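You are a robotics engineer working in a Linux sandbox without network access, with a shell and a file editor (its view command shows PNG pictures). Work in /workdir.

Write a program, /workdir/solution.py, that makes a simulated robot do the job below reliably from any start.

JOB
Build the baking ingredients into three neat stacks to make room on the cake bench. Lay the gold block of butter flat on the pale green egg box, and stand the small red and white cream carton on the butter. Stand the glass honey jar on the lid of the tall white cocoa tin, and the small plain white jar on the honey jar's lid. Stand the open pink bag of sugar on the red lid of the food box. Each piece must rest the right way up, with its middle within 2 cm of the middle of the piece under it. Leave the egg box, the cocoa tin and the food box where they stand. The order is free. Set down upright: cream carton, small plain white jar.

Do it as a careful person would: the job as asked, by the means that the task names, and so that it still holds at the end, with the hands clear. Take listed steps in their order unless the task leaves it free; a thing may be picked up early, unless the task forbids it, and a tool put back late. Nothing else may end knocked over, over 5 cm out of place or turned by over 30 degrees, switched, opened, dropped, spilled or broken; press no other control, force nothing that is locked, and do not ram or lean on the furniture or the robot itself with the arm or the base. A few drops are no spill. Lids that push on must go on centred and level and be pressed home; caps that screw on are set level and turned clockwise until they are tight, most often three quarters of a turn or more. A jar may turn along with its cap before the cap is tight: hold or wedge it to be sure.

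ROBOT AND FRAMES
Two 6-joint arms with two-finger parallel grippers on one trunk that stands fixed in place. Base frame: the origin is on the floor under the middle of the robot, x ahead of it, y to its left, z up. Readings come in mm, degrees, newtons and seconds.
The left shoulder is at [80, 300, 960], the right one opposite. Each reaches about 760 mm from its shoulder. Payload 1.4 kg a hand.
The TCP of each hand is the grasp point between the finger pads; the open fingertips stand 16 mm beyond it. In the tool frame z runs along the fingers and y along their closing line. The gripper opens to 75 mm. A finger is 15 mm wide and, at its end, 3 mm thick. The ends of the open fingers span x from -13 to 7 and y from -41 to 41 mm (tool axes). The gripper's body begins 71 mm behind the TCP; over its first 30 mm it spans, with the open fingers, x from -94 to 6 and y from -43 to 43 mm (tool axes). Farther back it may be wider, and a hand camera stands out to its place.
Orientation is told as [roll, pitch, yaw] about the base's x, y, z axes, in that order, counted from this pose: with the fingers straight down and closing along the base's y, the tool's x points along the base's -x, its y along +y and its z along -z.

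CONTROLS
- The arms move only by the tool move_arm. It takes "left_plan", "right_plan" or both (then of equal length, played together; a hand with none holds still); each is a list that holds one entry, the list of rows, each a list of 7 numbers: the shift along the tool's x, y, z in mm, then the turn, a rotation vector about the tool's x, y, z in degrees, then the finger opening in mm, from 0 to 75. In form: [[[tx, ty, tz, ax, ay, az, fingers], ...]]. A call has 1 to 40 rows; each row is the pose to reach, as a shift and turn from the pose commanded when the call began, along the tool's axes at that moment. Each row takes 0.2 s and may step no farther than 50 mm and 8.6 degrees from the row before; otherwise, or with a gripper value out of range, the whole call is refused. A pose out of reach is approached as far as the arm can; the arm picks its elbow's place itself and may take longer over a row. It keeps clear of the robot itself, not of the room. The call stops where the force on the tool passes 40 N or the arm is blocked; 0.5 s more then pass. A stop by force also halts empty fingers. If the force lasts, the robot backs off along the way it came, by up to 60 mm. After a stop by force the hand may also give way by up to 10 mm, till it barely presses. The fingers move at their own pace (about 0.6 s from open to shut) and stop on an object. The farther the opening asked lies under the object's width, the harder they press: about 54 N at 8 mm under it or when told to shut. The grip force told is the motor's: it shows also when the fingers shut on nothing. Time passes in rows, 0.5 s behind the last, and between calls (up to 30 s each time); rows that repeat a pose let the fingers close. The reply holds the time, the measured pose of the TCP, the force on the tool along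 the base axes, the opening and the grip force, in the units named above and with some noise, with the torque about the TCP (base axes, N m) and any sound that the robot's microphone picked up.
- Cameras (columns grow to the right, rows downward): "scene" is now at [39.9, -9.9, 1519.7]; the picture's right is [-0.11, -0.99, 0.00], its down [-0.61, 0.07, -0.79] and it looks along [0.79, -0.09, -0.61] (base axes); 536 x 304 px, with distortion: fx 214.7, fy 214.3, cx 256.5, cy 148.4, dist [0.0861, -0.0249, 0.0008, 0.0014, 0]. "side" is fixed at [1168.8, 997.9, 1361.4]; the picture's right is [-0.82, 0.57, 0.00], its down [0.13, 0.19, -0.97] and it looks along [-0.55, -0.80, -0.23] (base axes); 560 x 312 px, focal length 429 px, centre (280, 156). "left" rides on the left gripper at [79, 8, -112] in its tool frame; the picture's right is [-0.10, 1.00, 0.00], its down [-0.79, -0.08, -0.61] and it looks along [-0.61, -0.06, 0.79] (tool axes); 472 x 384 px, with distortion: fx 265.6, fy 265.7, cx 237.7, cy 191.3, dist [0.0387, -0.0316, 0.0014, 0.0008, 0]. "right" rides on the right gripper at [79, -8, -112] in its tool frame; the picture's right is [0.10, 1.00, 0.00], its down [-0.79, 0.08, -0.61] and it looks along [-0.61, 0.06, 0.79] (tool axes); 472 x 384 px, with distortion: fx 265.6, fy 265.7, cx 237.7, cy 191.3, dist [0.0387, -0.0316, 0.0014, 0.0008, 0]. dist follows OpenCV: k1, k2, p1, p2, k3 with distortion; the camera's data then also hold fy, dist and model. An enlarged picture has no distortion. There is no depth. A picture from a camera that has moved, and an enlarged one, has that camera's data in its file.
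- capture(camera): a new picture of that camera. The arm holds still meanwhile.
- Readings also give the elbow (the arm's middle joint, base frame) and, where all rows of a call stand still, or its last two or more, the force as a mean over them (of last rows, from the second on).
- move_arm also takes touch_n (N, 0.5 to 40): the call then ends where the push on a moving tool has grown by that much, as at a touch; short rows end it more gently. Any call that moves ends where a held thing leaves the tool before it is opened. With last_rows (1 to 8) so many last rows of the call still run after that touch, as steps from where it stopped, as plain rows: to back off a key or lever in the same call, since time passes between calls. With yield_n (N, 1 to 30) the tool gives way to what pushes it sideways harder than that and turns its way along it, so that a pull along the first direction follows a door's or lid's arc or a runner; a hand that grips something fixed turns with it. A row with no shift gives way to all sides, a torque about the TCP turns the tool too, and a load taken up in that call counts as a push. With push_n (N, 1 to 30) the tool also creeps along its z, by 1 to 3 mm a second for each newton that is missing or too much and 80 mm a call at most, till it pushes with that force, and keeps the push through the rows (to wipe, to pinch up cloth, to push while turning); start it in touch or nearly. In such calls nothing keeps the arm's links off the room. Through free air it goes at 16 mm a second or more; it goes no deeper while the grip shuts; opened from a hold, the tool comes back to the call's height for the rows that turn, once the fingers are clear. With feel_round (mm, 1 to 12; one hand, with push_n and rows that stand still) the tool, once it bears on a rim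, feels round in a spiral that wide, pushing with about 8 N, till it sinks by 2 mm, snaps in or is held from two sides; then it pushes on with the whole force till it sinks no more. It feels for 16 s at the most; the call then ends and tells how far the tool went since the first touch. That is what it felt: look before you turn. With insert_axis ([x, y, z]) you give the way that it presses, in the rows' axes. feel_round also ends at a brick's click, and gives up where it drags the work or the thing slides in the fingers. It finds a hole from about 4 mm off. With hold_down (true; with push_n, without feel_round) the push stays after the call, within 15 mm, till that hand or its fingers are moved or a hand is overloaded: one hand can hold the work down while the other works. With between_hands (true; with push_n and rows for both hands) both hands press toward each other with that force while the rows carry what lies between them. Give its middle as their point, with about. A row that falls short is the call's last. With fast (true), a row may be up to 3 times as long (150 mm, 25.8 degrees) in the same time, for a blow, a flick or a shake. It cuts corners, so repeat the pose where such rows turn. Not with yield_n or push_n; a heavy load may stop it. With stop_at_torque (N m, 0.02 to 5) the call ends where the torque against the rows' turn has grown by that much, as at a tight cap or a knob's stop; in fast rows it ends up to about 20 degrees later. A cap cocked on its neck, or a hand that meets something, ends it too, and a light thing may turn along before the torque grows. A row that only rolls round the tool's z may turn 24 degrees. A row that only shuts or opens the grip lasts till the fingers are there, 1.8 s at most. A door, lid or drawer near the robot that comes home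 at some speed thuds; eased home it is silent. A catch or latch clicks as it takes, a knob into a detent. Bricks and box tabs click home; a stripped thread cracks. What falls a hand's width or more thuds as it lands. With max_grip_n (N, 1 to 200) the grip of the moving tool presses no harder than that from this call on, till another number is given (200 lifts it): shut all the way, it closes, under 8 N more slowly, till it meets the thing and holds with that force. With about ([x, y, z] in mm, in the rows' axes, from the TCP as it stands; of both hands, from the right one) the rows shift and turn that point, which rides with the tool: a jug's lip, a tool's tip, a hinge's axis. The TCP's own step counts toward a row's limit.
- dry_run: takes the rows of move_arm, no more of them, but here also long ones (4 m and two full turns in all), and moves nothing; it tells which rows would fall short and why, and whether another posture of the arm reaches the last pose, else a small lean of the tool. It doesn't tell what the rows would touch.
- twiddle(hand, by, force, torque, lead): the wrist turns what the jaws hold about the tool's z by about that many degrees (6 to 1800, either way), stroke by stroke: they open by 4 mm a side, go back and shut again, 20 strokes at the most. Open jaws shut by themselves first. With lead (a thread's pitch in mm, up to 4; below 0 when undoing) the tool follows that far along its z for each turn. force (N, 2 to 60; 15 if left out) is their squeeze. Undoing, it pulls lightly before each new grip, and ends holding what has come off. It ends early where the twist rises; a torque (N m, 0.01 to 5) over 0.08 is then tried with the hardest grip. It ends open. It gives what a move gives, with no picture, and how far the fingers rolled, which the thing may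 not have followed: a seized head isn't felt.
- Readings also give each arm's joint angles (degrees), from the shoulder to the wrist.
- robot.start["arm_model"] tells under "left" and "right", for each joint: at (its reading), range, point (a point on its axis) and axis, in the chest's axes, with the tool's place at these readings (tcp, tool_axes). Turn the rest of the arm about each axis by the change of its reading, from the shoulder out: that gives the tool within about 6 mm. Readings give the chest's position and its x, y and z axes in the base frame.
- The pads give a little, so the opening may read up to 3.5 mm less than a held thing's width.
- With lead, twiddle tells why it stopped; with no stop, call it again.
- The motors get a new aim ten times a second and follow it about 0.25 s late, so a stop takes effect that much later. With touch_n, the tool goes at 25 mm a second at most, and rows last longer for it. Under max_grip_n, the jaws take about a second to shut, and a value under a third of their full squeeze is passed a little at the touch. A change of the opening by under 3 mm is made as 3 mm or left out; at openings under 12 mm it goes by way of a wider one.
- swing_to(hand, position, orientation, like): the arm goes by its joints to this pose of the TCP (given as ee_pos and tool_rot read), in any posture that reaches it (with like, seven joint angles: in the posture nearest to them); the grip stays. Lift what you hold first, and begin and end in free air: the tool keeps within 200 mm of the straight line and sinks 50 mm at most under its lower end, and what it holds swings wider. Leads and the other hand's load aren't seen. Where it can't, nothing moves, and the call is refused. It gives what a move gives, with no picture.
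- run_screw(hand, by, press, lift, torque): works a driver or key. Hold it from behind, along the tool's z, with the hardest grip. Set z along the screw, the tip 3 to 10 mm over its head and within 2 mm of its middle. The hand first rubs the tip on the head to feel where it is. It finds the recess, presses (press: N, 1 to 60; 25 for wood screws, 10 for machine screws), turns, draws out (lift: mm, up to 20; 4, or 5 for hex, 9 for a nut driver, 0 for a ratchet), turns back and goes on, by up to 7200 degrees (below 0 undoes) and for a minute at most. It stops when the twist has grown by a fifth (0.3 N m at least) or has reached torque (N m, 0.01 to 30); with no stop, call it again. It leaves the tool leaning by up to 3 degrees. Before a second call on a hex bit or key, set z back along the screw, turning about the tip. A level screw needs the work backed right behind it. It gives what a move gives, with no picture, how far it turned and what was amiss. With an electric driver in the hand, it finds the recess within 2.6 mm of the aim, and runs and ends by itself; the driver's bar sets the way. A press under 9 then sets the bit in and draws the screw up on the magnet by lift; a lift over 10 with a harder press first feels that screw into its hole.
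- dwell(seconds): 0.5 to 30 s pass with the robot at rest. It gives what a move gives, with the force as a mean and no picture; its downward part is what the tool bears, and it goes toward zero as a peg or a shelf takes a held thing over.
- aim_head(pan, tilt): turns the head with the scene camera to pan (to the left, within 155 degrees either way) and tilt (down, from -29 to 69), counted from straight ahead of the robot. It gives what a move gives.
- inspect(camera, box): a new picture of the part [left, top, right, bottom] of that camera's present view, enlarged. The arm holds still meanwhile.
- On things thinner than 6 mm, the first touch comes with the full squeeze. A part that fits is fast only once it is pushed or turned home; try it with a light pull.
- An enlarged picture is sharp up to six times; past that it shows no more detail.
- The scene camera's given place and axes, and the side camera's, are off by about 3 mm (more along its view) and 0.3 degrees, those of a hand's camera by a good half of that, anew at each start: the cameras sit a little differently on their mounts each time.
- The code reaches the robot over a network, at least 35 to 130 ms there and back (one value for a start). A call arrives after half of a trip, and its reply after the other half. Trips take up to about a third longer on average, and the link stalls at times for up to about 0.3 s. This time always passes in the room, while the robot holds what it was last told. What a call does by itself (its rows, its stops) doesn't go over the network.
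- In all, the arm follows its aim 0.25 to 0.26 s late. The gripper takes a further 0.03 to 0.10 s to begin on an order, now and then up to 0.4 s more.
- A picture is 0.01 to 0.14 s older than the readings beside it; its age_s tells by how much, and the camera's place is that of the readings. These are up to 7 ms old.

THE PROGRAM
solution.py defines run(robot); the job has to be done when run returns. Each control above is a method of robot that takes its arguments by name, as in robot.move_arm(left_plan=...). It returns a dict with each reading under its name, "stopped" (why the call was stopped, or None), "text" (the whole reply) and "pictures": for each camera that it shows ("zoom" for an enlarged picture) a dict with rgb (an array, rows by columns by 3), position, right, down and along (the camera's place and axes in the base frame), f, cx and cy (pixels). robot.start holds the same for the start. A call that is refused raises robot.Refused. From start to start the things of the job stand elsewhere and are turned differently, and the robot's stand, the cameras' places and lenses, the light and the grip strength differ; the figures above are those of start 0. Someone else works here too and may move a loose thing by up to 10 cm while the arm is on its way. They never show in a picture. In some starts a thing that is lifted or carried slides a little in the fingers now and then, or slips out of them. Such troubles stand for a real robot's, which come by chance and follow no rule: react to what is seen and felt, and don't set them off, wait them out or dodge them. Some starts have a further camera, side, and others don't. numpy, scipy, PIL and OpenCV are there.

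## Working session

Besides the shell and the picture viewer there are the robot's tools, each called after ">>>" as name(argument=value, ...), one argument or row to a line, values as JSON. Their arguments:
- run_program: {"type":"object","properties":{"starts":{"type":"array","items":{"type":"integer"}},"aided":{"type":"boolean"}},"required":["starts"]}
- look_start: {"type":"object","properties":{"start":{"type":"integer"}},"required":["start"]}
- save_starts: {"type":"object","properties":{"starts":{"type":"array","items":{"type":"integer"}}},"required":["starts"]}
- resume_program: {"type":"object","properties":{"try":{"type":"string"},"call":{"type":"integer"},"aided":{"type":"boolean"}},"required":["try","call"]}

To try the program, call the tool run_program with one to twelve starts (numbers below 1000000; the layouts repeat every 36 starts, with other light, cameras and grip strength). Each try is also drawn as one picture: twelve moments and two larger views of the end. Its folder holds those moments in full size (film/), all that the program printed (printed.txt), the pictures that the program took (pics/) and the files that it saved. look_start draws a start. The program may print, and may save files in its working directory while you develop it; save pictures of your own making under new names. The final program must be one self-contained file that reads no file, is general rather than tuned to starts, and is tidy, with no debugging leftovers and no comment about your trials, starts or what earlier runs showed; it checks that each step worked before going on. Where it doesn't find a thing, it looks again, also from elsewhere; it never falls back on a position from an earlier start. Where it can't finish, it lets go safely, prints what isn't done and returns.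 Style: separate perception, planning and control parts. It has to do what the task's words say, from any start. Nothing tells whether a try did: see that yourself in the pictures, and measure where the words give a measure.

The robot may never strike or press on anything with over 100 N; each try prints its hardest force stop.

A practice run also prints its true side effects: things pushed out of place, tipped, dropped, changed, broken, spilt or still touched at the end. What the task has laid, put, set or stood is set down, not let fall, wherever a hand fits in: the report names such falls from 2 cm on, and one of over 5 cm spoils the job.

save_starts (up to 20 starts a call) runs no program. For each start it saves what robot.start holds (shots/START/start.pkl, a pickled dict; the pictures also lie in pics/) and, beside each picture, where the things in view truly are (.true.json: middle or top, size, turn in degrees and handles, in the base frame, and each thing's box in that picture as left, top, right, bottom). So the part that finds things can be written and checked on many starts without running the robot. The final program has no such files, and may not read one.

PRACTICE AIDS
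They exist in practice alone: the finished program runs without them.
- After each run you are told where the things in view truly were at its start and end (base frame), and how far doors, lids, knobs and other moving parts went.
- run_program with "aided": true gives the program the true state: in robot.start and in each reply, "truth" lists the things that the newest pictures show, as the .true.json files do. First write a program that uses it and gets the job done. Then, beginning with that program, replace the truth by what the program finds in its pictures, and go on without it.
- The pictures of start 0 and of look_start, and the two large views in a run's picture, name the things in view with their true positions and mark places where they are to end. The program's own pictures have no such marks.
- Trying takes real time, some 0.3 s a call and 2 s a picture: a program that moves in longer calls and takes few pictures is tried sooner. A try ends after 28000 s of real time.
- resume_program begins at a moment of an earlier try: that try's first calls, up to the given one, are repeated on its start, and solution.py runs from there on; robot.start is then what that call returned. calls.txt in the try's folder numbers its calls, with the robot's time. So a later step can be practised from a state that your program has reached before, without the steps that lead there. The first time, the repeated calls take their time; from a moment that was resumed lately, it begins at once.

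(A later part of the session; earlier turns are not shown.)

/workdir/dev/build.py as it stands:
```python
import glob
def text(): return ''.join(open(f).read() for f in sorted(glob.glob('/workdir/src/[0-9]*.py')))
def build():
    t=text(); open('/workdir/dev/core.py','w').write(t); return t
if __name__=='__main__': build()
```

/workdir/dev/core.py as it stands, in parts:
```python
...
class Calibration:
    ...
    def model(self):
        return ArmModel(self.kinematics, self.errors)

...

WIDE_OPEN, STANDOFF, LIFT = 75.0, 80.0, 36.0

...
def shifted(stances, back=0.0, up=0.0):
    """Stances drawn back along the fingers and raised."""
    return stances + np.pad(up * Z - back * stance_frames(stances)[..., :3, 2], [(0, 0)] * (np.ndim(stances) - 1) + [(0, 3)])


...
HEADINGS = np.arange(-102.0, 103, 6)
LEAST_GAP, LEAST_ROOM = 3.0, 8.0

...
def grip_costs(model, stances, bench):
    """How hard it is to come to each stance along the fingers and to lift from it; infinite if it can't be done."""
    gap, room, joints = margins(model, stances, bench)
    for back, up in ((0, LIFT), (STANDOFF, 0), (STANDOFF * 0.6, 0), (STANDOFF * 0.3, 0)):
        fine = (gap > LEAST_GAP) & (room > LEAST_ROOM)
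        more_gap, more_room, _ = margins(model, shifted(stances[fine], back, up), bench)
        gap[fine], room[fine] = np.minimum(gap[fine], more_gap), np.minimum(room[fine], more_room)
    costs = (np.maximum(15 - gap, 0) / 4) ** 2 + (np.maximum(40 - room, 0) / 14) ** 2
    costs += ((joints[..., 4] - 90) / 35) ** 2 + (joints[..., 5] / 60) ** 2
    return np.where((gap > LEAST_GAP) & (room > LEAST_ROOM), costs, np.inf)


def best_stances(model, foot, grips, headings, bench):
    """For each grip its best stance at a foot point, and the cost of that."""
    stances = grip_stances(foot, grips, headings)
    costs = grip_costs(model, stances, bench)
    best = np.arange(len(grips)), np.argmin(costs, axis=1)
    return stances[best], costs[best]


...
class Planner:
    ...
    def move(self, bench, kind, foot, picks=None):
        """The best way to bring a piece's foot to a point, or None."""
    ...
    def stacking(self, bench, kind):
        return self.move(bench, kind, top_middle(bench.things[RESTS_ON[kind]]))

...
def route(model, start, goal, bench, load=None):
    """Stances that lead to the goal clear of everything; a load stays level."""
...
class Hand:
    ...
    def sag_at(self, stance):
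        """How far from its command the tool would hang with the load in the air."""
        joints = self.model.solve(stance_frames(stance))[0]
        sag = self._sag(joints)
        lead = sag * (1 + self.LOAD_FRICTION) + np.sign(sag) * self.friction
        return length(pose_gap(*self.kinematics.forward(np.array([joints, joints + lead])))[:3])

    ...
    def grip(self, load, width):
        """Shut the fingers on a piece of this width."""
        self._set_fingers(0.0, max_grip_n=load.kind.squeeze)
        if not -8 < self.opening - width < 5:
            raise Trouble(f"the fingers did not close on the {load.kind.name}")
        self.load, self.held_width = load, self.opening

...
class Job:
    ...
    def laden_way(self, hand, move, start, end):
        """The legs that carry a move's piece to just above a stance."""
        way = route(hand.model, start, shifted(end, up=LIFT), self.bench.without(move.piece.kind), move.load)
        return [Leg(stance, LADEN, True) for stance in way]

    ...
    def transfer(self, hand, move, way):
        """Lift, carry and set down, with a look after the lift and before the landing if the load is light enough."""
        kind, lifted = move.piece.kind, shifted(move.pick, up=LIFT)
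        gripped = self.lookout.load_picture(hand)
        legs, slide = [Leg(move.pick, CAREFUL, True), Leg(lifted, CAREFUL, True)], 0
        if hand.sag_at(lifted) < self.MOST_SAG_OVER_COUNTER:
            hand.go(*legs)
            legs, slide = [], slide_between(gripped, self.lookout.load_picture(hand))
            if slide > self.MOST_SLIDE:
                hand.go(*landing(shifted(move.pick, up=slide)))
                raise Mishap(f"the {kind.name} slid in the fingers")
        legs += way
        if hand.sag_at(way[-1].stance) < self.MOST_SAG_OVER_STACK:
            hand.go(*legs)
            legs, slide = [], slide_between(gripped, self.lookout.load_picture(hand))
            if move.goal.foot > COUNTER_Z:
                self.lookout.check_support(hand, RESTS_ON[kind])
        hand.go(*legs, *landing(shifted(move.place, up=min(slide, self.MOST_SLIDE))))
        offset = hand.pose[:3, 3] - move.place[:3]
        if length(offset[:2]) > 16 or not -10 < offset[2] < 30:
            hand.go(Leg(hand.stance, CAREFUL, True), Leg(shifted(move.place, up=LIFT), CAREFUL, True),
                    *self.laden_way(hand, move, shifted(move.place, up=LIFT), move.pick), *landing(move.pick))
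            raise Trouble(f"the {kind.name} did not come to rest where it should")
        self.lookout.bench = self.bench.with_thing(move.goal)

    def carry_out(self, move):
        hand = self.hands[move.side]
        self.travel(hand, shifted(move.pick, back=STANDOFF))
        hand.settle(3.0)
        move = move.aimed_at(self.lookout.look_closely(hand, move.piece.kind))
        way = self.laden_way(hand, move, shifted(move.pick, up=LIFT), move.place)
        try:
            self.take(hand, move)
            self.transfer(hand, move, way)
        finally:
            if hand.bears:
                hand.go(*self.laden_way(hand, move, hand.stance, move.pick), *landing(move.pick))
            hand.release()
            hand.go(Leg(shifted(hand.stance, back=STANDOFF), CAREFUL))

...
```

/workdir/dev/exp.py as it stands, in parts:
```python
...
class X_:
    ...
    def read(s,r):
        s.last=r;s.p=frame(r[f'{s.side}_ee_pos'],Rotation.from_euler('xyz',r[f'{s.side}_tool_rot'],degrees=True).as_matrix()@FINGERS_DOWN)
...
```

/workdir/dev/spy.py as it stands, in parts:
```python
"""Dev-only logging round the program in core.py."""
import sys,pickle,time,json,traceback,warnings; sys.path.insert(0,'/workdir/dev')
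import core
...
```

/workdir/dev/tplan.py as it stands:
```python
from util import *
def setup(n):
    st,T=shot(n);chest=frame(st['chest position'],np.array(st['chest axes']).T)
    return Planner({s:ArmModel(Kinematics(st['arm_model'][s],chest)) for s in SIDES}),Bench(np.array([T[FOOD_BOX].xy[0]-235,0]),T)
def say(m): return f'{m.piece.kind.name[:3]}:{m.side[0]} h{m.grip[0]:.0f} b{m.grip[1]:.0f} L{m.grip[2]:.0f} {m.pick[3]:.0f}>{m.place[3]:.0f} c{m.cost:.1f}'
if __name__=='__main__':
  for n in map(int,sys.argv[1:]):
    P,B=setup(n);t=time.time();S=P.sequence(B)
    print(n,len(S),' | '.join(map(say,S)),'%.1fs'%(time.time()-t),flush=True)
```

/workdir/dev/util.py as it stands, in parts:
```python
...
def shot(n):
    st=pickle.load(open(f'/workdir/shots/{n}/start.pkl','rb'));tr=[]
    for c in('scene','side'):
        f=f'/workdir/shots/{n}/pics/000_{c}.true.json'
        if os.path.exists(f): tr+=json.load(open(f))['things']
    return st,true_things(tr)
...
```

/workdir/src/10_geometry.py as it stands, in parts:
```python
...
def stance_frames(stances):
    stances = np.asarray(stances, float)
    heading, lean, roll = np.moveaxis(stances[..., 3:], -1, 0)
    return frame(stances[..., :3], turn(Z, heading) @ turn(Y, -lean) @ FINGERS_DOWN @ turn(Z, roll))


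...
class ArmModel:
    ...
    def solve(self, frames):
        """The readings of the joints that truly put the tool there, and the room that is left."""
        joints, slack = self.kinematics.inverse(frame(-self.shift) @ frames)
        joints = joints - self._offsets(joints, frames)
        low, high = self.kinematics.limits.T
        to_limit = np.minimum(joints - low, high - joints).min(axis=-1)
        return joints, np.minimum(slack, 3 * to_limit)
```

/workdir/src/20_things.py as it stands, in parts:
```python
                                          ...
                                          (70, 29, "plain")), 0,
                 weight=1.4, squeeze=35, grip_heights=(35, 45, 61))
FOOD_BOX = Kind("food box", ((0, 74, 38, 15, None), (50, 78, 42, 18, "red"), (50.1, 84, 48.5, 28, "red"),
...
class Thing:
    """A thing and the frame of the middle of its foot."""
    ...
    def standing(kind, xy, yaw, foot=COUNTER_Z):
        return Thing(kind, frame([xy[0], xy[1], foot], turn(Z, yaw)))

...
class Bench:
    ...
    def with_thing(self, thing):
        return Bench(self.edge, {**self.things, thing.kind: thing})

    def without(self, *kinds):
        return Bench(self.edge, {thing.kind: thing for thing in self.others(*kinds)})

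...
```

```bash
cd /workdir; cat > dev/ed.py <<'E'
import os;os.chdir('/workdir')
def sub(path,old,new,count=1):
    t=open(path).read();assert old in t,(path,old);open(path,'w').write(t.replace(old,new) if count==0 else t.replace(old,new,count))
def between(path,a,b,new):
    t=open(path).read();i=t.index(a);j=t.index(b,i) if b else len(t);open(path,'w').write(t[:i]+new+t[j:])
G,T,PI,CO,OU,FI,CA,EY,PL,CT,JB=['src/'+n+'.py' for n in '10_geometry 20_things 30_pictures 40_colour 42_outline 44_find 50_calib 55_eyes 60_planning 70_control 80_job'.split()]
E
cd dev; python3 - <<'E'
from ed import *
sub(PL,'WIDE_OPEN, STANDOFF, LIFT = 75.0, 80.0, 36.0','WIDE_OPEN, STANDOFF = 75.0, 80.0\nLIFTS = (38, 30, 23, 16)  # the first that is within reach')
sub(PL,'((0, LIFT), (STANDOFF, 0)','((0, LIFTS[-1]), (STANDOFF, 0)')
sub(PL,'''    costs = (np.maximum(15 - gap, 0) / 4) ** 2 + (np.maximum(40 - room, 0) / 14) ** 2
''','''    headroom = model.solve(stance_frames(shifted(stances, up=LIFTS[0])))[1]
    costs = (np.maximum(15 - gap, 0) / 4) ** 2 + (np.maximum(40 - np.minimum(room, headroom), 0) / 14) ** 2
''')
sub(PL,'def best_stances','''def lifted(model, stance):
    stances = np.array([shifted(stance, up=lift) for lift in LIFTS])
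    return stances[np.argmax(np.minimum(model.solve(stance_frames(stances))[1], LEAST_ROOM))]


def best_stances''')
sub(PL,'LEAST_GAP, LEAST_ROOM = 3.0, 8.0','LEAST_GAP, LEAST_ROOM = 3.0, 6.0')
sub(T,'grip_heights=(35, 45, 61)','grip_heights=(35, 27, 45, 61)')
sub(JB,'route(hand.model, start, shifted(end, up=LIFT),','route(hand.model, start, lifted(hand.model, end),')
sub(JB,'kind, lifted = move.piece.kind, shifted(move.pick, up=LIFT)','kind, aloft = move.piece.kind, lifted(hand.model, move.pick)')
sub(JB,'Leg(lifted, CAREFUL, True)]','Leg(aloft, CAREFUL, True)]');sub(JB,'hand.sag_at(lifted)','hand.sag_at(aloft)')
sub(JB,'''Leg(shifted(move.place, up=LIFT), CAREFUL, True),
                    *self.laden_way(hand, move, shifted(move.place, up=LIFT), move.pick)''','''Leg(way[-1].stance, CAREFUL, True),
                    *self.laden_way(hand, move, way[-1].stance, move.pick)''')
sub(JB,'move, shifted(move.pick, up=LIFT), move.place)','move, lifted(hand.model, move.pick), move.place)')
E
export OMP_NUM_THREADS=1; timeout 500 python3 tplan.py 6 15 16 20 22 23 11 2>&1 | cut -c1-220; cat > treach.py <<'E'
from tplan import *
for n in range(24):
    st,T=shot(n);print(n,T[COCOA_TIN].xy-[0,0],T[FOOD_BOX].xy,T[EGG_BOX].xy,end=' | ' if n%3<2 else '\n')
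P,B=setup(22)
for x in (680,700,715,730,745):
    row=[]
    for y in (-380,-300,-220,-160,-120,-90):
        b=B.without(SUGAR,BUTTER,CARTON).with_thing(Thing.standing(COCOA_TIN,(x,y),0)).with_thing(Thing.standing(HONEY_JAR,(x,y),0,1038.5));m=P.stacking(b,SMALL_JAR)
        row.append(f'{m.cost:5.1f} h{m.grip[0]:.0f} L{m.grip[2]:.0f} up{(lifted(P.models[m.side],m.place)-m.place)[2]:.0f}' if m else '   -  ')
    print(x,' | '.join(row))
E
python3 treach.py
```

```text
6 5 but:l h26 b20 L80 0>-54 c11.4 | cre:l h75 b0 L75 0>0 c0.0 | hon:r h50 b0 L80 24>12 c0.0 | bag:l h75 b18 L80 0>-24 c4.7 | sma:r h27 b0 L80 0>12 c9.2 1.7s
15 5 bag:r h75 b10 L90 0>24 c2.2 | but:l h26 b10 L65 0>-42 c4.2 | cre:l h75 b0 L65 -46>0 c2.3 | hon:r h50 b0 L75 0>12 c1.8 | sma:r h27 b0 L80 0>12 c8.1 1.0s
16 5 bag:r h75 b0 L90 0>6 c1.9 | hon:r h58 b0 L75 0>0 c2.7 | but:l h26 b0 L80 0>-48 c4.1 | cre:l h75 b0 L75 -2>0 c0.0 | sma:r h27 b0 L80 0>0 c6.4 2.3s
20 5 bag:r h75 b10 L80 0>18 c1.0 | but:l h26 b20 L75 0>24 c6.5 | hon:r h50 b0 L85 -6>-6 c1.3 | cre:l h75 b0 L85 -2>-12 c0.2 | sma:r h27 b0 L80 -6>-6 c6.6 1.2s
22 5 but:l h26 b0 L60 0>24 c11.4 | cre:l h75 b0 L75 8>0 c0.0 | bag:l h75 b10 L85 0>-24 c3.2 | hon:r h50 b0 L85 18>12 c0.0 | sma:r h27 b0 L85 0>12 c12.9 2.5s
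23 3 hon:r h50 b0 L65 18>-6 c0.0 | bag:r h75 b0 L85 0>24 c1.6 | sma:r h35 b0 L75 0>-6 c0.0 0.9s
11 5 hon:r h50 b0 L75 18>-6 c0.0 | bag:r h75 b0 L90 0>24 c1.1 | sma:r h27 b0 L80 0>-6 c3.3 | but:l h26 b20 L85 0>0 c20.0 | cre:l h75 b0 L70 -16>0 c0.0 1.4s
0 [ 677. -300.] [710. -90.] [551. 128.] | 1 [ 573. -355.] [610. -40.] [538. 161.] | 2 [ 615. -240.] [660. -90.] [630. 174.]
3 [ 614. -197.] [660. -40.] [585. 187.] | 4 [ 574. -221.] [610. -40.] [593. 184.] | 5 [ 652. -257.] [660. -90.] [635. 135.]
6 [ 684. -135.] [710.  10.] [670. 284.] | 7 [ 596. -232.] [610. -40.] [590. 164.] | 8 [ 643. -266.] [660. -40.] [620. 160.]
9 [ 680. -214.] [710.  10.] [677. 257.] | 10 [ 665. -167.] [660.  10.] [632. 228.] | 11 [ 677. -337.] [710. -40.] [639. 284.]
12 [ 585. -361.] [610. -90.] [592. 102.] | 13 [ 664. -299.] [660. -90.] [612. 148.] | 14 [ 648. -163.] [660.  10.] [605. 292.]
15 [ 693. -197.] [710.  10.] [643. 297.] | 16 [ 695. -274.] [710. -40.] [683. 279.] | 17 [ 650. -228.] [660. -40.] [619. 218.]
18 [ 685. -320.] [710. -90.] [561. 116.] | 19 [ 669. -152.] [660.  10.] [619. 283.] | 20 [ 694. -358.] [710. -90.] [699. 139.]
21 [ 681. -311.] [710.  10.] [651. 324.] | 22 [ 707. -171.] [710.  10.] [680. 331.] | 23 [ 617. -331.] [660. -40.] [592. 243.]
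680   4.5 h27 L80 up38 |   3.6 h27 L80 up38 |   4.4 h27 L80 up38 |   6.5 h27 L80 up38 |   9.2 h27 L80 up30 |  11.7 h27 L85 up38
700   9.0 h27 L80 up30 |   7.6 h27 L80 up38 |   9.0 h27 L80 up30 |  11.8 h27 L85 up38 |  14.3 h27 L85 up30 |  17.0 h27 L85 up23
715  13.0 h27 L85 up38 |  11.8 h27 L85 up38 |  12.9 h27 L85 up38 |  15.8 h27 L85 up23 |    -   |    -  
730  17.5 h27 L85 up16 |  15.8 h27 L85 up23 |  17.5 h27 L85 up16 |    -   |    -   |    -  
745    -   |    -   |    -   |    -   |    -   |    -  
```

```bash
cd /workdir; python3 dev/build.py; python3 -m pyflakes dev/core.py 2>/dev/null | head; export OMP_NUM_THREADS=1; timeout 300 python3 dev/mock2.py 1; grep -v " go " tmp/mock_start1/log.txt | cut -c1-200 | tail -12
```

```text
[  42.8 #37] CAL 0 [0. 0. 0. 0. 0. 0. 0. 0. 0.]
[  76.6 #59] CAL 0 [0. 0. 0. 0. 0. 0. 0. 0. 0.]
[ 110.4 #81] CAL 0 [0. 0. 0. 0. 0. 0. 0. 0. 0.]
[ 144.2 #103] CAL 0 [0. 0. 0. 0. 0. 0. 0. 0. 0.]
[ 144.2 #114] SEARCH food  0.77 [-6.8 -2.2  0. ]-0d | egg b 0.26 [-6. -3.  0.]-1d | cream 0.20 [-5.8 -2.9  0. ]-1d | bag o 0.33 [-7.5 -3.4  0. ]-0d | butte 0.45 [-6.2 -1.   0. ]-1d | cocoa 0.42 [-8.3 
[ 144.2 #114] MOVE None
Not done: the bag of sugar does not stand on the middle of the food box.
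Not done: the butter does not stand on the middle of the egg box.
Not done: the cream carton does not stand on the middle of the butter.
Not done: the honey jar does not stand on the middle of the cocoa tin.
Not done: the small jar does not stand on the middle of the honey jar.
[ 144.2 #114] END cpu 7.38631597
```

>>> run_program(
  starts=[12,13,15,16,18,20,22,23],
  aided=true,
)

```text
start 12: the program ran to its end; ended at 376 s after 249 calls; force stops 0; side effects: none; picture: runs/021_start12/film.png
truly, at the start (base frame, mm): butter pack middle [422.0, 48.0, 930.0], turned 0.0 degrees; egg box middle [592.0, 102.0, 945.0], turned 97.0 degrees; light cream carton middle [452.0, 212.0, 976.0], turned -174.0 degrees; honey jar middle [411.0, -228.0, 958.0], turned 49.0 degrees; lid middle [585.0, -361.0, 1030.0], turned 64.0 degrees; small jar middle [480.0, -330.0, 943.0], turned -90.0 degrees; lid middle [411.0, -228.0, 1002.0], turned 49.0 degrees; bag of sugar middle [478.0, -60.0, 979.0], turned 0.0 degrees; lid middle [610.0, -90.0, 969.0], turned -90.0 degrees; jar lid middle [480.0, -330.0, 973.0], turned -90.0 degrees; lid middle [452.0, 212.0, 1041.0], turned -175.0 degrees; cocoa tin middle [585.0, -361.0, 973.0], turned 64.0 degrees; top tool unit drawer middle [612.0, -335.0, 780.0], slid to 0.0 (shut 0.0, open 475.0); left tin cupboard door middle [414.0, 414.0, 511.0], turned to 0.0 degrees (shut 0.0, open 108.0); second tool unit drawer middle [612.0, -335.0, 636.0], slid to 0.0 (shut 0.0, open 475.0); food box middle [610.0, -90.0, 940.0], turned -90.0 degrees
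truly, at the end (base frame, mm): butter pack middle [592.0, 102.0, 1000.0], turned -15.0 degrees; egg box middle [592.0, 102.0, 945.0], turned 97.0 degrees; light cream carton middle [597.0, 103.0, 1086.0], turned 160.0 degrees; honey jar middle [588.0, -361.0, 1087.0], turned 39.0 degrees; lid middle [585.0, -361.0, 1030.0], turned 64.0 degrees; small jar middle [586.0, -362.0, 1172.0], turned -89.0 degrees; lid middle [588.0, -361.0, 1132.0], turned 39.0 degrees; bag of sugar middle [609.0, -99.0, 1047.0], turned 26.0 degrees; lid middle [610.0, -90.0, 969.0], turned -90.0 degrees
truly, parts that move: top tool unit drawer slides from 0 (shut) to 475 (open) mm: 0 at the start, 0 to 0 on the way, 0 at the end; left tin cupboard door turns from 0 (shut) to 108 (open) degrees: 0 at the start, 0 to 0 on the way, 0 at the end; second tool unit drawer slides from 0 (shut) to 475 (open) mm: 0 at the start, 0 to 0 on the way, 0 at the end; turntable plate turns from 0 (shut) to 360 (open) degrees: 0 at the start, 0 to 0 on the way, 0 at the end; right tin cupboard door turns from 0 (shut) to 108 (open) degrees: 0 at the start, 0 to 0 on the way, 0 at the end

start 13: the program ran to its end; ended at 342 s after 231 calls; force stops 0; side effects: none; picture: runs/021_start13/film.png
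truly, at the start (base frame, mm): butter pack middle [524.0, -29.0, 930.0], turned 0.0 degrees; egg box middle [612.0, 148.0, 945.0], turned 178.0 degrees; light cream carton middle [474.0, 155.0, 976.0], turned 21.0 degrees; honey jar middle [530.0, -212.0, 958.0], turned 111.0 degrees; lid middle [664.0, -299.0, 1030.0], turned -119.0 degrees; small jar middle [530.0, -330.0, 943.0], turned -90.0 degrees; lid middle [530.0, -212.0, 1002.0], turned 111.0 degrees; bag of sugar middle [481.0, -119.0, 979.0], turned 0.0 degrees; lid middle [660.0, -90.0, 969.0], turned -90.0 degrees; jar lid middle [530.0, -330.0, 973.0], turned -90.0 degrees; lid middle [474.0, 155.0, 1041.0], turned 21.0 degrees; cocoa tin middle [664.0, -299.0, 973.0], turned -119.0 degrees; top tool unit drawer middle [662.0, -335.0, 780.0], slid to 0.0 (shut 0.0, open 475.0); food box middle [660.0, -90.0, 940.0], turned -90.0 degrees; left tin cupboard door middle [464.0, 414.0, 511.0], turned to 0.0 degrees (shut 0.0, open 108.0); second tool unit drawer middle [662.0, -335.0, 636.0], slid to 0.0 (shut 0.0, open 475.0)
truly, at the end (base frame, mm): butter pack middle [609.0, 150.0, 1000.0], turned -31.0 degrees; egg box middle [612.0, 148.0, 945.0], turned 178.0 degrees; light cream carton middle [608.0, 142.0, 1086.0], turned 42.0 degrees; honey jar middle [663.0, -301.0, 1087.0], turned 106.0 degrees; lid middle [664.0, -299.0, 1030.0], turned -119.0 degrees; small jar middle [661.0, -300.0, 1172.0], turned -90.0 degrees; lid middle [663.0, -301.0, 1132.0], turned 106.0 degrees; bag of sugar middle [658.0, -94.0, 1047.0], turned 16.0 degrees; lid middle [660.0, -90.0, 969.0], turned -90.0 degrees
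truly, parts that move: top tool unit drawer slides from 0 (shut) to 475 (open) mm: 0 at the start, 0 to 0 on the way, 0 at the end; left tin cupboard door turns from 0 (shut) to 108 (open) degrees: 0 at the start, 0 to 0 on the way, 0 at the end; second tool unit drawer slides from 0 (shut) to 475 (open) mm: 0 at the start, 0 to 0 on the way, 0 at the end; turntable plate turns from 0 (shut) to 360 (open) degrees: 0 at the start, 0 to 0 on the way, 0 at the end

start 15: the program ran to its end; ended at 342 s after 239 calls; force stops 0; side effects: none; picture: runs/021_start15/film.png
truly, at the start (base frame, mm): butter pack middle [595.0, 48.0, 930.0], turned 0.0 degrees; egg box middle [643.0, 297.0, 945.0], turned 113.0 degrees; light cream carton middle [508.0, 264.0, 976.0], turned 44.0 degrees; honey jar middle [584.0, -140.0, 958.0], turned -95.0 degrees; lid middle [693.0, -197.0, 1030.0], turned 144.0 degrees; small jar middle [580.0, -230.0, 943.0], turned -90.0 degrees; lid middle [584.0, -140.0, 1002.0], turned -95.0 degrees; bag of sugar middle [513.0, -50.0, 979.0], turned 0.0 degrees; lid middle [710.0, 10.0, 969.0], turned -90.0 degrees; jar lid middle [580.0, -230.0, 973.0], turned -90.0 degrees; lid middle [508.0, 264.0, 1041.0], turned 44.0 degrees; cocoa tin middle [693.0, -197.0, 973.0], turned 144.0 degrees; top tool unit drawer middle [712.0, -235.0, 780.0], slid to 0.0 (shut 0.0, open 475.0); second tool unit drawer middle [712.0, -235.0, 636.0], slid to 0.0 (shut 0.0, open 475.0); right tin cupboard door middle [514.0, 216.0, 511.0], turned to 0.0 degrees (shut 0.0, open 108.0); food box middle [710.0, 10.0, 940.0], turned -90.0 degrees
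truly, at the end (base frame, mm): butter pack middle [641.0, 296.0, 1000.0], turned -12.0 degrees; egg box middle [643.0, 297.0, 945.0], turned 113.0 degrees; light cream carton middle [634.0, 300.0, 1086.0], turned 0.0 degrees; honey jar middle [695.0, -200.0, 1087.0], turned -83.0 degrees; lid middle [693.0, -197.0, 1030.0], turned 144.0 degrees; small jar middle [704.0, -204.0, 1172.0], turned -85.0 degrees; lid middle [695.0, -200.0, 1132.0], turned -83.0 degrees; bag of sugar middle [711.0, 5.0, 1047.0], turned 27.0 degrees; lid middle [709.0, 9.0, 969.0], turned -90.0 degrees
truly, parts that move: top tool unit drawer slides from 0 (shut) to 475 (open) mm: 0 at the start, 0 to 0 on the way, 0 at the end; second tool unit drawer slides from 0 (shut) to 475 (open) mm: 0 at the start, 0 to 0 on the way, 0 at the end; right tin cupboard door turns from 0 (shut) to 108 (open) degrees: 0 at the start, 0 to 0 on the way, 0 at the end; turntable plate turns from 0 (shut) to 360 (open) degrees: 0 at the start, 0 to 0 on the way, 0 at the end

start 16: the program ran to its end; ended at 357 s after 245 calls; force stops 0; side effects: none; picture: runs/021_start16/film.png
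truly, at the start (base frame, mm): butter pack middle [553.0, 75.0, 930.0], turned 0.0 degrees; egg box middle [683.0, 279.0, 945.0], turned 157.0 degrees; light cream carton middle [539.0, 253.0, 976.0], turned 178.0 degrees; honey jar middle [586.0, -129.0, 958.0], turned 31.0 degrees; lid middle [695.0, -274.0, 1030.0], turned -15.0 degrees; small jar middle [580.0, -280.0, 943.0], turned -90.0 degrees; lid middle [586.0, -129.0, 1002.0], turned 31.0 degrees; bag of sugar middle [530.0, -32.0, 979.0], turned 0.0 degrees; lid middle [710.0, -40.0, 969.0], turned -90.0 degrees; jar lid middle [580.0, -280.0, 973.0], turned -90.0 degrees; lid middle [539.0, 253.0, 1041.0], turned 178.0 degrees; cocoa tin middle [695.0, -274.0, 973.0], turned -15.0 degrees; top tool unit drawer middle [712.0, -285.0, 780.0], slid to 0.0 (shut 0.0, open 475.0); second tool unit drawer middle [712.0, -285.0, 636.0], slid to 0.0 (shut 0.0, open 475.0); food box middle [710.0, -40.0, 940.0], turned -90.0 degrees; right tin cupboard door middle [514.0, 166.0, 511.0], turned to 0.0 degrees (shut 0.0, open 108.0)
truly, at the end (base frame, mm): butter pack middle [681.0, 283.0, 1000.0], turned -49.0 degrees; egg box middle [683.0, 279.0, 945.0], turned 157.0 degrees; light cream carton middle [680.0, 287.0, 1086.0], turned 179.0 degrees; honey jar middle [694.0, -283.0, 1087.0], turned 28.0 degrees; lid middle [695.0, -274.0, 1030.0], turned -15.0 degrees; small jar middle [693.0, -287.0, 1172.0], turned -84.0 degrees; lid middle [694.0, -283.0, 1132.0], turned 28.0 degrees; bag of sugar middle [715.0, -58.0, 1047.0], turned 8.0 degrees; lid middle [710.0, -40.0, 969.0], turned -90.0 degrees
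truly, parts that move: top tool unit drawer slides from 0 (shut) to 475 (open) mm: 0 at the start, 0 to 0 on the way, 0 at the end; second tool unit drawer slides from 0 (shut) to 475 (open) mm: 0 at the start, 0 to 0 on the way, 0 at the end; right tin cupboard door turns from 0 (shut) to 108 (open) degrees: 0 at the start, 0 to 0 on the way, 0 at the end; turntable plate turns from 0 (shut) to 360 (open) degrees: 0 at the start, 0 to 0 on the way, 0 at the end

start 18: the program ran to its end; ended at 412 s after 295 calls; force stops 0; side effects: none; picture: runs/021_start18/film.png
truly, at the start (base frame, mm): butter pack middle [554.0, -12.0, 930.0], turned 0.0 degrees; egg box middle [561.0, 116.0, 945.0], turned 167.0 degrees; light cream carton middle [524.0, 271.0, 976.0], turned -10.0 degrees; honey jar middle [560.0, -230.0, 958.0], turned -90.0 degrees; lid middle [685.0, -320.0, 1030.0], turned -109.0 degrees; small jar middle [580.0, -330.0, 943.0], turned -90.0 degrees; lid middle [560.0, -230.0, 1002.0], turned -90.0 degrees; bag of sugar middle [549.0, -151.0, 979.0], turned 0.0 degrees; lid middle [710.0, -90.0, 969.0], turned -90.0 degrees; jar lid middle [580.0, -330.0, 973.0], turned -90.0 degrees; lid middle [524.0, 271.0, 1041.0], turned -10.0 degrees; cocoa tin middle [685.0, -320.0, 973.0], turned -109.0 degrees; top tool unit drawer middle [712.0, -335.0, 780.0], slid to 0.0 (shut 0.0, open 475.0); food box middle [710.0, -90.0, 940.0], turned -90.0 degrees; second tool unit drawer middle [712.0, -335.0, 636.0], slid to 0.0 (shut 0.0, open 475.0); left tin cupboard door middle [514.0, 414.0, 511.0], turned to 0.0 degrees (shut 0.0, open 108.0)
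truly, at the end (base frame, mm): butter pack middle [565.0, 111.0, 1000.0], turned 43.0 degrees; egg box middle [561.0, 116.0, 945.0], turned 167.0 degrees; light cream carton middle [569.0, 117.0, 1086.0], turned -24.0 degrees; honey jar middle [689.0, -326.0, 1087.0], turned -90.0 degrees; lid middle [688.0, -323.0, 1030.0], turned -105.0 degrees; small jar middle [694.0, -331.0, 1172.0], turned 24.0 degrees; lid middle [689.0, -326.0, 1132.0], turned -90.0 degrees; bag of sugar middle [716.0, -93.0, 1047.0], turned 21.0 degrees; lid middle [710.0, -90.0, 969.0], turned -90.0 degrees
truly, parts that move: top tool unit drawer slides from 0 (shut) to 475 (open) mm: 0 at the start, 0 to 0 on the way, 0 at the end; second tool unit drawer slides from 0 (shut) to 475 (open) mm: 0 at the start, 0 to 0 on the way, 0 at the end; left tin cupboard door turns from 0 (shut) to 108 (open) degrees: 0 at the start, 0 to 0 on the way, 0 at the end; turntable plate turns from 0 (shut) to 360 (open) degrees: 0 at the start, 0 to 0 on the way, 0 at the end

start 20: the program ran to its end; ended at 368 s after 237 calls; force stops 0; side effects: none; picture: runs/021_start20/film.png
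truly, at the start (base frame, mm): butter pack middle [601.0, -57.0, 930.0], turned 0.0 degrees; egg box middle [699.0, 139.0, 945.0], turned 103.0 degrees; light cream carton middle [533.0, 209.0, 976.0], turned -92.0 degrees; honey jar middle [571.0, -247.0, 958.0], turned -11.0 degrees; lid middle [694.0, -358.0, 1030.0], turned -85.0 degrees; small jar middle [580.0, -330.0, 943.0], turned -90.0 degrees; lid middle [571.0, -247.0, 1002.0], turned -11.0 degrees; bag of sugar middle [572.0, -142.0, 979.0], turned 0.0 degrees; lid middle [710.0, -90.0, 969.0], turned -90.0 degrees; jar lid middle [580.0, -330.0, 973.0], turned -90.0 degrees; lid middle [533.0, 209.0, 1041.0], turned -92.0 degrees; cocoa tin middle [694.0, -358.0, 973.0], turned -85.0 degrees; top tool unit drawer middle [712.0, -335.0, 780.0], slid to 0.0 (shut 0.0, open 475.0); food box middle [710.0, -90.0, 940.0], turned -90.0 degrees; second tool unit drawer middle [712.0, -335.0, 636.0], slid to 0.0 (shut 0.0, open 475.0); left tin cupboard door middle [514.0, 414.0, 511.0], turned to 0.0 degrees (shut 0.0, open 108.0)
truly, at the end (base frame, mm): butter pack middle [698.0, 139.0, 1000.0], turned 14.0 degrees; egg box middle [699.0, 139.0, 945.0], turned 103.0 degrees; light cream carton middle [692.0, 140.0, 1086.0], turned -103.0 degrees; honey jar middle [688.0, -356.0, 1087.0], turned 1.0 degrees; lid middle [694.0, -358.0, 1030.0], turned -85.0 degrees; small jar middle [689.0, -353.0, 1172.0], turned -97.0 degrees; lid middle [688.0, -356.0, 1132.0], turned 1.0 degrees; bag of sugar middle [709.0, -92.0, 1047.0], turned 19.0 degrees; lid middle [710.0, -90.0, 969.0], turned -90.0 degrees
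truly, parts that move: top tool unit drawer slides from 0 (shut) to 475 (open) mm: 0 at the start, 0 to 0 on the way, 0 at the end; second tool unit drawer slides from 0 (shut) to 475 (open) mm: 0 at the start, 0 to 0 on the way, 0 at the end; left tin cupboard door turns from 0 (shut) to 108 (open) degrees: 0 at the start, 0 to 0 on the way, 0 at the end; turntable plate turns from 0 (shut) to 360 (open) degrees: 0 at the start, 0 to 0.2 on the way, 0.2 at the end

start 22: the program ran to its end; ended at 372 s after 258 calls; force stops 0; side effects: none; picture: runs/021_start22/film.png
truly, at the start (base frame, mm): butter pack middle [532.0, 153.0, 930.0], turned 0.0 degrees; egg box middle [680.0, 331.0, 945.0], turned 164.0 degrees; light cream carton middle [546.0, 332.0, 976.0], turned -172.0 degrees; honey jar middle [505.0, -139.0, 958.0], turned 103.0 degrees; lid middle [707.0, -171.0, 1030.0], turned -124.0 degrees; small jar middle [580.0, -230.0, 943.0], turned -90.0 degrees; lid middle [505.0, -139.0, 1002.0], turned 103.0 degrees; bag of sugar middle [582.0, -18.0, 979.0], turned 0.0 degrees; lid middle [710.0, 10.0, 969.0], turned -90.0 degrees; jar lid middle [580.0, -230.0, 973.0], turned -90.0 degrees; lid middle [546.0, 332.0, 1041.0], turned -172.0 degrees; top tool unit drawer middle [712.0, -235.0, 780.0], slid to 0.0 (shut 0.0, open 475.0); cocoa tin middle [707.0, -171.0, 973.0], turned -124.0 degrees; second tool unit drawer middle [712.0, -235.0, 636.0], slid to 0.0 (shut 0.0, open 475.0); right tin cupboard door middle [514.0, 216.0, 511.0], turned to 0.0 degrees (shut 0.0, open 108.0); food box middle [710.0, 10.0, 940.0], turned -90.0 degrees
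truly, at the end (base frame, mm): butter pack middle [678.0, 332.0, 1000.0], turned 24.0 degrees; egg box middle [680.0, 331.0, 945.0], turned 164.0 degrees; light cream carton middle [676.0, 331.0, 1086.0], turned -175.0 degrees; honey jar middle [704.0, -174.0, 1087.0], turned 93.0 degrees; lid middle [707.0, -171.0, 1030.0], turned -124.0 degrees; small jar middle [701.0, -175.0, 1172.0], turned -82.0 degrees; lid middle [704.0, -174.0, 1132.0], turned 93.0 degrees; bag of sugar middle [713.0, 16.0, 1047.0], turned -23.0 degrees; lid middle [710.0, 10.0, 969.0], turned -90.0 degrees
truly, parts that move: top tool unit drawer slides from 0 (shut) to 475 (open) mm: 0 at the start, 0 to 0 on the way, 0 at the end; second tool unit drawer slides from 0 (shut) to 475 (open) mm: 0 at the start, 0 to 0 on the way, 0 at the end; right tin cupboard door turns from 0 (shut) to 108 (open) degrees: 0 at the start, 0 to 0 on the way, 0 at the end; turntable plate turns from 0 (shut) to 360 (open) degrees: 0 at the start, 0 to 0 on the way, 0 at the end

start 23: the program ran to its end; ended at 400 s after 266 calls; force stops 0; side effects: none; picture: runs/021_start23/film.png
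truly, at the start (base frame, mm): butter pack middle [515.0, 76.0, 930.0], turned 0.0 degrees; egg box middle [592.0, 243.0, 945.0], turned 52.0 degrees; light cream carton middle [451.0, 171.0, 976.0], turned -108.0 degrees; honey jar middle [530.0, -156.0, 958.0], turned 48.0 degrees; lid middle [617.0, -331.0, 1030.0], turned -79.0 degrees; small jar middle [530.0, -280.0, 943.0], turned -90.0 degrees; lid middle [530.0, -156.0, 1002.0], turned 48.0 degrees; bag of sugar middle [487.0, -39.0, 979.0], turned 0.0 degrees; lid middle [660.0, -40.0, 969.0], turned -90.0 degrees; jar lid middle [530.0, -280.0, 973.0], turned -90.0 degrees; lid middle [451.0, 171.0, 1041.0], turned -108.0 degrees; cocoa tin middle [617.0, -331.0, 973.0], turned -79.0 degrees; top tool unit drawer middle [662.0, -285.0, 780.0], slid to 0.0 (shut 0.0, open 475.0); right tin cupboard door middle [464.0, 166.0, 511.0], turned to 0.0 degrees (shut 0.0, open 108.0); second tool unit drawer middle [662.0, -285.0, 636.0], slid to 0.0 (shut 0.0, open 475.0); left tin cupboard door middle [464.0, 464.0, 511.0], turned to 0.0 degrees (shut 0.0, open 108.0)
truly, at the end (base frame, mm): butter pack middle [589.0, 243.0, 1000.0], turned -7.0 degrees; egg box middle [592.0, 243.0, 945.0], turned 52.0 degrees; light cream carton middle [586.0, 242.0, 1086.0], turned -98.0 degrees; honey jar middle [616.0, -333.0, 1087.0], turned 24.0 degrees; lid middle [617.0, -331.0, 1030.0], turned -79.0 degrees; small jar middle [614.0, -338.0, 1172.0], turned -96.0 degrees; lid middle [616.0, -333.0, 1132.0], turned 24.0 degrees; bag of sugar middle [663.0, -49.0, 1047.0], turned 26.0 degrees; lid middle [661.0, -40.0, 969.0], turned -90.0 degrees
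truly, parts that move: top tool unit drawer slides from 0 (shut) to 475 (open) mm: 0 at the start, 0 to 0 on the way, 0 at the end; right tin cupboard door turns from 0 (shut) to 108 (open) degrees: 0 at the start, 0 to 0 on the way, 0 at the end; second tool unit drawer slides from 0 (shut) to 475 (open) mm: 0 at the start, 0 to 0 on the way, 0 at the end; left tin cupboard door turns from 0 (shut) to 108 (open) degrees: 0 at the start, 0 to 0 on the way, 0 at the end; turntable plate turns from 0 (shut) to 360 (open) degrees: 0 at the start, 0 to 0 on the way, 0 at the end
```

```bash
cd /workdir; for s in 12 13 15 16 18 20 22 23; do echo "== $s"; grep -E "CAL|Trying|Giving|!|Error|SEARCH|stands on|Not done" runs/021_start$s/log.txt | sed -E 's/ +/ /g; s/The (.*) stands on the .*, ([0-9]+) mm.*/\1 \2/' | cut -c1-330 | awk '/^[a-z]/{printf "%s; ",$0;next}{print}'; echo; done
```

```text
== 12
[ 54.3 #36] CAL 7 [-0. -0. -0. 2.9 1.5 -6.1 20.3 -8.3 -2.5]
[ 102.7 #58] CAL 7 [ 0.2 0.3 -0.3 -2.8 -0.5 2.2 -0.9 -5.3 -0. ]
[ 102.7 #68] SEARCH food 0.79 [13. 0.5 0. ]0d | egg b 0.35 [10.1 0.5 0. ]0d | cream 0.33 [ 9.4 -0.1 0. ]1d | bag o 0.36 [12.1 -2.3 0. ]-2d | butte 0.42 [11. 0.6 0. ]0d | cocoa 0.57 [12.9 0.4 0. ] | honey 0.15 [13.1 -0.1 0. ] | small 0.29 [12. -0.1 0. ]
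 ! stopped stopped in row 14 (right hand): the held thing left the tool; the commanded pose is now the measured one
Trying again: the honey jar slipped out of the fingers.
bag of sugar 9; butter 2; cream carton 3; honey jar 3; small jar 2; 
== 13
[ 55.6 #38] CAL 7 [ 0.9 -0. 0.3 2.7 1.9 -0.5 7.3 -1. -4.2]
[ 104.7 #60] CAL 7 [-0.1 -0.1 0.3 2.3 -1.6 0.9 4.7 -4. -2.8]
[ 104.7 #72] SEARCH food 0.81 [-4.5 0.9 0. ]0d | egg b 0.36 [-4.6 0.2 0. ]0d | cream 0.40 [-3.9 0.6 0. ]-2d | bag o 0.19 [-3.4 0.3 0. ]7d | butte 0.45 [-4.2 0.7 0. ]-0d | cocoa 0.40 [-5.5 1.1 0. ] | honey 0.19 [-5. 1.7 0. ] | small 0.25 [-4.9 2. 0. ]
bag of sugar 5; butter 4; cream carton 8; honey jar 2; small jar 1; 
== 15
[ 56.6 #39] CAL 7 [ 1.4 0.2 -0.4 -0.4 4.2 1.7 -4.7 -3.8 -0.6]
[ 105.9 #61] CAL 6 [ 0.3 0.1 -0. 1.6 1.9 1. 4.6 -0.2 -3.3]
[ 105.9 #74] SEARCH food 0.71 [-1.4 -2.4 0. ]1d | egg b 0.15 [-4.4 -3.4 0. ]-1d | cream 0.36 [-2.4 -1.8 0. ]-1d | bag o 0.23 [-0.3 -4.2 0. ]-2d | butte 0.59 [-2.4 -1.9 0. ]0d | cocoa 0.26 [-4. -2.6 0. ] | honey 0.22 [-0.6 -3.6 0. ] | small 0.21 [-4.5 -2. 0. ]
bag of sugar 6; butter 3; cream carton 8; honey jar 10; small jar 5; 
== 16
[ 55.8 #37] CAL 7 [ 0.6 0.2 -0.5 1.7 0.6 0.9 9.2 8.1 -2.8]
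[ 105.1 #59] CAL 7 [-0.2 -0. 0.2 0.8 -0.4 -1.2 6.6 5.4 -1.7]
[ 105.1 #70] SEARCH food 0.81 [6. 2.6 0. ]-0d | egg b 0.46 [6.7 3.9 0. ]0d | cream 0.45 [6.4 4.5 0. ]0d | bag o 0.23 [5.4 0.4 0. ]-5d | butte 0.57 [5.6 3.9 0. ]0d | cocoa 0.54 [3.1 2.8 0. ] | honey 0.18 [4.6 2.9 0. ] | small 0.19 [3.1 3.4 0. ]
bag of sugar 12; butter 5; cream carton 3; honey jar 10; small jar 5; 
== 18
[ 54.3 #36] CAL 7 [ 0.5 0.4 -0.8 1.3 -0.2 2.5 3.8 5.7 -1.1]
[ 102.7 #58] CAL 7 [-0.5 0.4 -0.8 4.9 -0.7 0.5 13.8 -2.5 -5.6]
[ 102.7 #68] SEARCH food 0.64 [ 3. -4.1 0. ]0d | egg b 0.28 [ 3.5 -2.6 0. ]-0d | cream 0.48 [ 3.9 -0.1 0. ]-1d | bag o 0.24 [ 2.1 -5.6 0. ]-1d | butte 0.56 [ 1.4 -1.7 0. ]-0d | cocoa 0.41 [-1.6 -4.9 0. ] | honey 0.30 [ 1. -4. 0.] | small 0.22 [-3.4 -3.4 0. ]
 ! heard thud
 ! stopped stopped in row 18 (right hand): the held thing left the tool; the commanded pose is now the measured one
Trying again: the honey jar slipped out of the fingers.
Trying again: the small jar slid in the fingers.
bag of sugar 9; butter 5; cream carton 7; honey jar 9; small jar 8; 
== 20
[ 53.9 #36] CAL 7 [ 0.2 0.3 -0.1 -0.3 0.8 -0.5 -5.7 0.6 -0.6]
[ 101.6 #58] CAL 7 [-0.5 -0.1 0.4 -0.7 -2.2 1.7 -5.5 0.6 -1.6]
[ 101.6 #68] SEARCH food 0.52 [-5.6 5. 0. ]-1d | egg b 0.29 [-8.4 3.1 0. ]0d | cream 0.42 [-4.4 2.9 0. ]3d | bag o 0.24 [-2.4 1.9 0. ]-4d | butte 0.56 [-5.9 4.9 0. ]0d | cocoa 0.32 [-9. 7.5 0. ] | honey 0.16 [-2.6 4. 0. ] | small 0.23 [-7.6 6.9 0. ]
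Trying again: the small jar slid in the fingers.
bag of sugar 3; butter 1; cream carton 5; honey jar 3; small jar 6; 
== 22
[ 53.8 #37] CAL 7 [ 0.5 -0. 0. 4.5 1.7 -0.2 14.9 -7.7 -5.2]
[ 101.9 #59] CAL 6 [ 0.1 -0.2 0.1 4.3 -0.1 -0.4 11.2 -5.5 -5.6]
[ 101.9 #70] SEARCH food 0.72 [-4.8 -5. 0. ]0d | egg b 0.19 [-4.6 -7.4 0. ]-0d | cream 0.29 [-2.8 -6.6 0. ]0d | bag o 0.22 [-3.5 -5.3 0. ]-0d | butte 0.42 [-3.6 -5.2 0. ]-0d | cocoa 0.33 [-6.8 -3.1 0. ] | honey 0.14 [-4.4 -3.9 0. ] | small 0.26 [-5.6 -3.5 0. ]
Trying again: the small jar slid in the fingers.
bag of sugar 6; butter 3; cream carton 3; honey jar 3; small jar 3; 
== 23
[ 56.3 #37] CAL 7 [-0.3 0.1 0.2 3.3 -0.3 -4.7 5.7 -2. -2.5]
[ 105.6 #59] CAL 7 [ 0.7 0.1 -0.2 -0. 1.1 -0.2 -6.3 1.4 -1.3]
[ 105.6 #70] SEARCH food 0.85 [-4.6 4.6 0. ]0d | egg b 0.28 [-6.8 4.4 0. ]1d | cream 0.37 [-5.9 3.7 0. ]-1d | bag o 0.29 [-4.5 2.1 0. ]0d | butte 0.45 [-5.5 4.6 0. ]0d | cocoa 0.44 [-4.7 4.1 0. ] | honey 0.18 [-4.9 3.1 0. ] | small 0.26 [-5.1 3.9 0. ]
bag of sugar 9; butter 2; cream carton 3; honey jar 3; small jar 6; 
```

```bash
cd /workdir; grep -A26 "MOVE bag" runs/021_start16/log.txt | grep -v settled | sed -E 's/ +/ /g; s/dq\[[^]]*\]//' | cut -c1-330; for s in 12 13 15 16 18 20 22 23; do grep SLIDE runs/021_start$s/log.txt | sed -E 's/.*SLIDE (...)[a-z ]* (-?[0-9]+) true foot-held (-?[0-9.]+) tilt ([0-9]+)/\1 \2 (\3,\4d)/' | tr '\n' ';'; echo; done
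```

```text
[ 105.1 #70] MOVE bag of sugar:right grip[75. 0. 90.] pick[535.4 -31.6 985. -4.7] place[ 716. -37.4 1053. 6. ] cost 2.3
[ 126.1 #71] go 2 42.0 r at[458.4 -26.3 985.3] err[-2.8 1.2 -0.3 -0.1 0.2 -0.2]  gap 3 open 75.0 f[-3.2 -1.7 2. ]
[ 127.1 #72] go 1 10.0 r at[455.7 -26.4 981.5] err[-0.1 1.3 3.5 0.5 -0.6 0.2]  gap 4 open 75.0 f[ 1.6 0.4 -1.8]
[ 128.1 #73] go 1 10.0 r at[456.3 -25.5 984.7] err[-0.6 0.4 0.3 -0.1 0. 0.1]  gap 5 open 75.0 f[ 0.8 0.7 -1.4]
[ 128.1 #82] REVIEW food 0.86 [6. 2.6 0. ]-0d | egg b 0.46 [6.7 3.9 0. ]0d | cream 0.44 [6. 4.5 0. ]1d | bag o 0.29 [5.4 0.3 0. ]-3d | butte 0.61 [5.6 4.8 0. ]0d | cocoa 0.61 [3.1 2.8 0. ] | honey 0.21 [5.1 2.5 0. ] | small 0.23 [3.1 3.4 0. ]
[ 128.1 #82] CLOSE bag of sugar [5.4 2.1 0. ]-9d
[ 132.0 #83] go 1 10.0 r at[475.1 -18. 987.9] err[ 1. -2.7 -2.9 -0.5 0.6 -0.3]  gap 3 open 75.0 f[-3.8 -3.3 1.2]
[ 133.0 #84] go 1 10.0 r at[475.8 -21. 983. ] err[ 0.3 0.3 2. 0.3 -0.3 -0.1]  gap 2 open 75.0 f[ 1. 3.1 -0.4]
[ 134.0 #85] go 1 10.0 r at[476.2 -20.5 985.6] err[-0.1 -0.2 -0.6 -0.4 0.3 -0.1]  gap 6 open 75.0 f[-1.1 -1.2 -0.5]
[ 136.8 #86] go 1 10.0 r at[534.3 -26.7 988.8] err[ 1.1 -3.2 -3.8 -0.2 0.3 -0.6]  gap 6 open 75.0 f[-3.8 -2.4 1.2]
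[ 137.8 #87] go 1 10.0 r at[534.7 -27.4 987.8] err[ 0.6 -2.5 -2.8 -0.4 0.5 -0.7]  gap 14 open 75.0 f[0.9 1.9 2.7]
[ 138.8 #88] go 1 10.0 r at[535.4 -27. 986.9] err[-0.1 -3. -1.9 -0.5 0.5 -0.6]  gap 10 open 75.0 f[-4.9 -2.7 1. ]
[ 139.8 #89] go 1 10.0 r at[535.5 -27.2 987. ] err[-0.1 -2.7 -2. -0.5 0.5 -0.5]  gap 11 open 75.0 f[ 0. 2.2 -0.3]
[ 140.8 #90] go 1 10.0 r at[535.5 -27.3 986.9] err[-0.1 -2.6 -1.9 -0.5 0.4 -0.5]  gap 14 open 75.0 f[0.7 3.7 0.5]
[ 141.8 #91] go 1 10.0 r at[535.5 -27.6 986.7] err[-0.1 -2.3 -1.7 -0.5 0.4 -0.5]  gap 15 open 75.0 f[-0.5 2.2 0.4]
[ 143.6 #92] fingers (0.0,) {'max_grip_n': 50} r at[535.5 -27. 985.9] err[-0.1 -2.9 -0.9 -0.8 0.2 -0.6]  gap 15 open 60.0 f[-0.2 1.7 -1.1] 49.5
 truth bag of sugar: [530.0, -34.0, 979.0] -> [714.0, -57.0, 1047.0] foot 978.0 yaw 8.0 tilt 0
[ 151.8 #94] go 6 10.0 r at[ 720.2 -45.5 1054.9] err[-4.2 8.2 -4.9 -0.9 0.9 0.7]  gap 28 open 60.0 f[-0.3 0.4 1. ]
[ 152.8 #95] go 1 10.0 r at[ 722.1 -49.3 1055.8] err[-2. 3.8 -0.9 -0.7 0.2 0.3]  gap 5 open 60.0 f[ 0.4 -0.1 -2.7]
[ 154.6 #96] fingers (75.0,) {} r at[ 722.1 -49. 1055.7] err[-1.9 3.4 -0.8 -0.9 0.2 0.2]  gap 5 open 75.0 f[2.1 1.3 1. ] 0.1
[ 157.8 #97] go 1 10.0 r at[ 640.8 -57. 1050.9] err[-0.2 3.1 4. 0.2 -0.3 1.2]  gap 10 open 75.0 f[4.8 2.4 0.2]
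[ 165.9 #98] go 2 42.0 r at[ 125.3 -515.3 1028.5] err[ 4.7 -4.7 1.5 -2. -1.1 0.5]  gap 1 open 75.0 f[ 0.9 2. -2.1]
[ 166.9 #107] SURVEY egg b 0.46 [6.7 3.9 0. ]0d | cream 0.45 [6. 4.5 0. ]1d | bag o 0.17 [-5.7 10.1 0. ]-10d | butte 0.60 [5.6 3.9 0. ]0d | cocoa 0.62 [3.1 2.8 0. ] | honey 0.23 [4.6 2.9 0. ] | small 0.21 [3.1 3.4 0. ]
[ 166.9 #107] MOVE butter:left grip[26. 0. 80.] pick[558.6 78.9 936. 0.4] place[ 689.7 282.9 1006. -48. ] cost 4.2
hon 0 (-0.8,1d);but 0 (-1.8,1d);but 0 (-2.8,0d);cre 0 (-3.9,2d);cre 0 (-3.8,2d);sma 0 (-2.9,1d);sma 0 (-3.2,1d);
but 0 (-1.2,0d);but 0 (1.1,1d);cre 0 (-4.1,1d);hon 0 (-5.3,2d);sma 0 (-1.8,1d);sma 0 (-2.5,1d);
but 0 (-0.3,0d);but 0 (-0.3,1d);cre 0 (-4.0,1d);cre 0 (-5.3,2d);sma 4 (1.2,2d);sma 49 (-0.6,2d);
but 0 (-2.8,0d);but 0 (-1.8,0d);cre 0 (-4.3,2d);sma -8 (-1.9,1d);sma -8 (-4.6,1d);
but 0 (-3.9,0d);but -1 (-4.4,1d);cre 0 (-2.8,2d);cre 0 (-3.9,1d);sma 16 (-3.2,1d);sma 1 (-2.9,2d);sma 9 (-6.2,1d);
but 0 (-2.9,1d);but 0 (-0.3,1d);cre 0 (-3.2,2d);hon 0 (-4.8,1d);sma 18 (-1.6,1d);sma 0 (-2.7,1d);sma -1 (-2.7,1d);
but 0 (-1.3,1d);but 0 (-2.5,0d);hon 0 (-5.8,1d);cre 0 (-3.0,2d);sma 42 (-2.8,1d);sma -7 (-2.9,1d);sma -7 (-1.3,2d);
hon 0 (-2.3,1d);sma 0 (-3.1,2d);sma 0 (-2.3,1d);cre 0 (-3.9,2d);cre 0 (-7.3,1d);but 0 (-3.5,1d);but 0 (-0.9,1d);cre 0 (-4.8,2d);cre 0 (-0.7,2d);
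```

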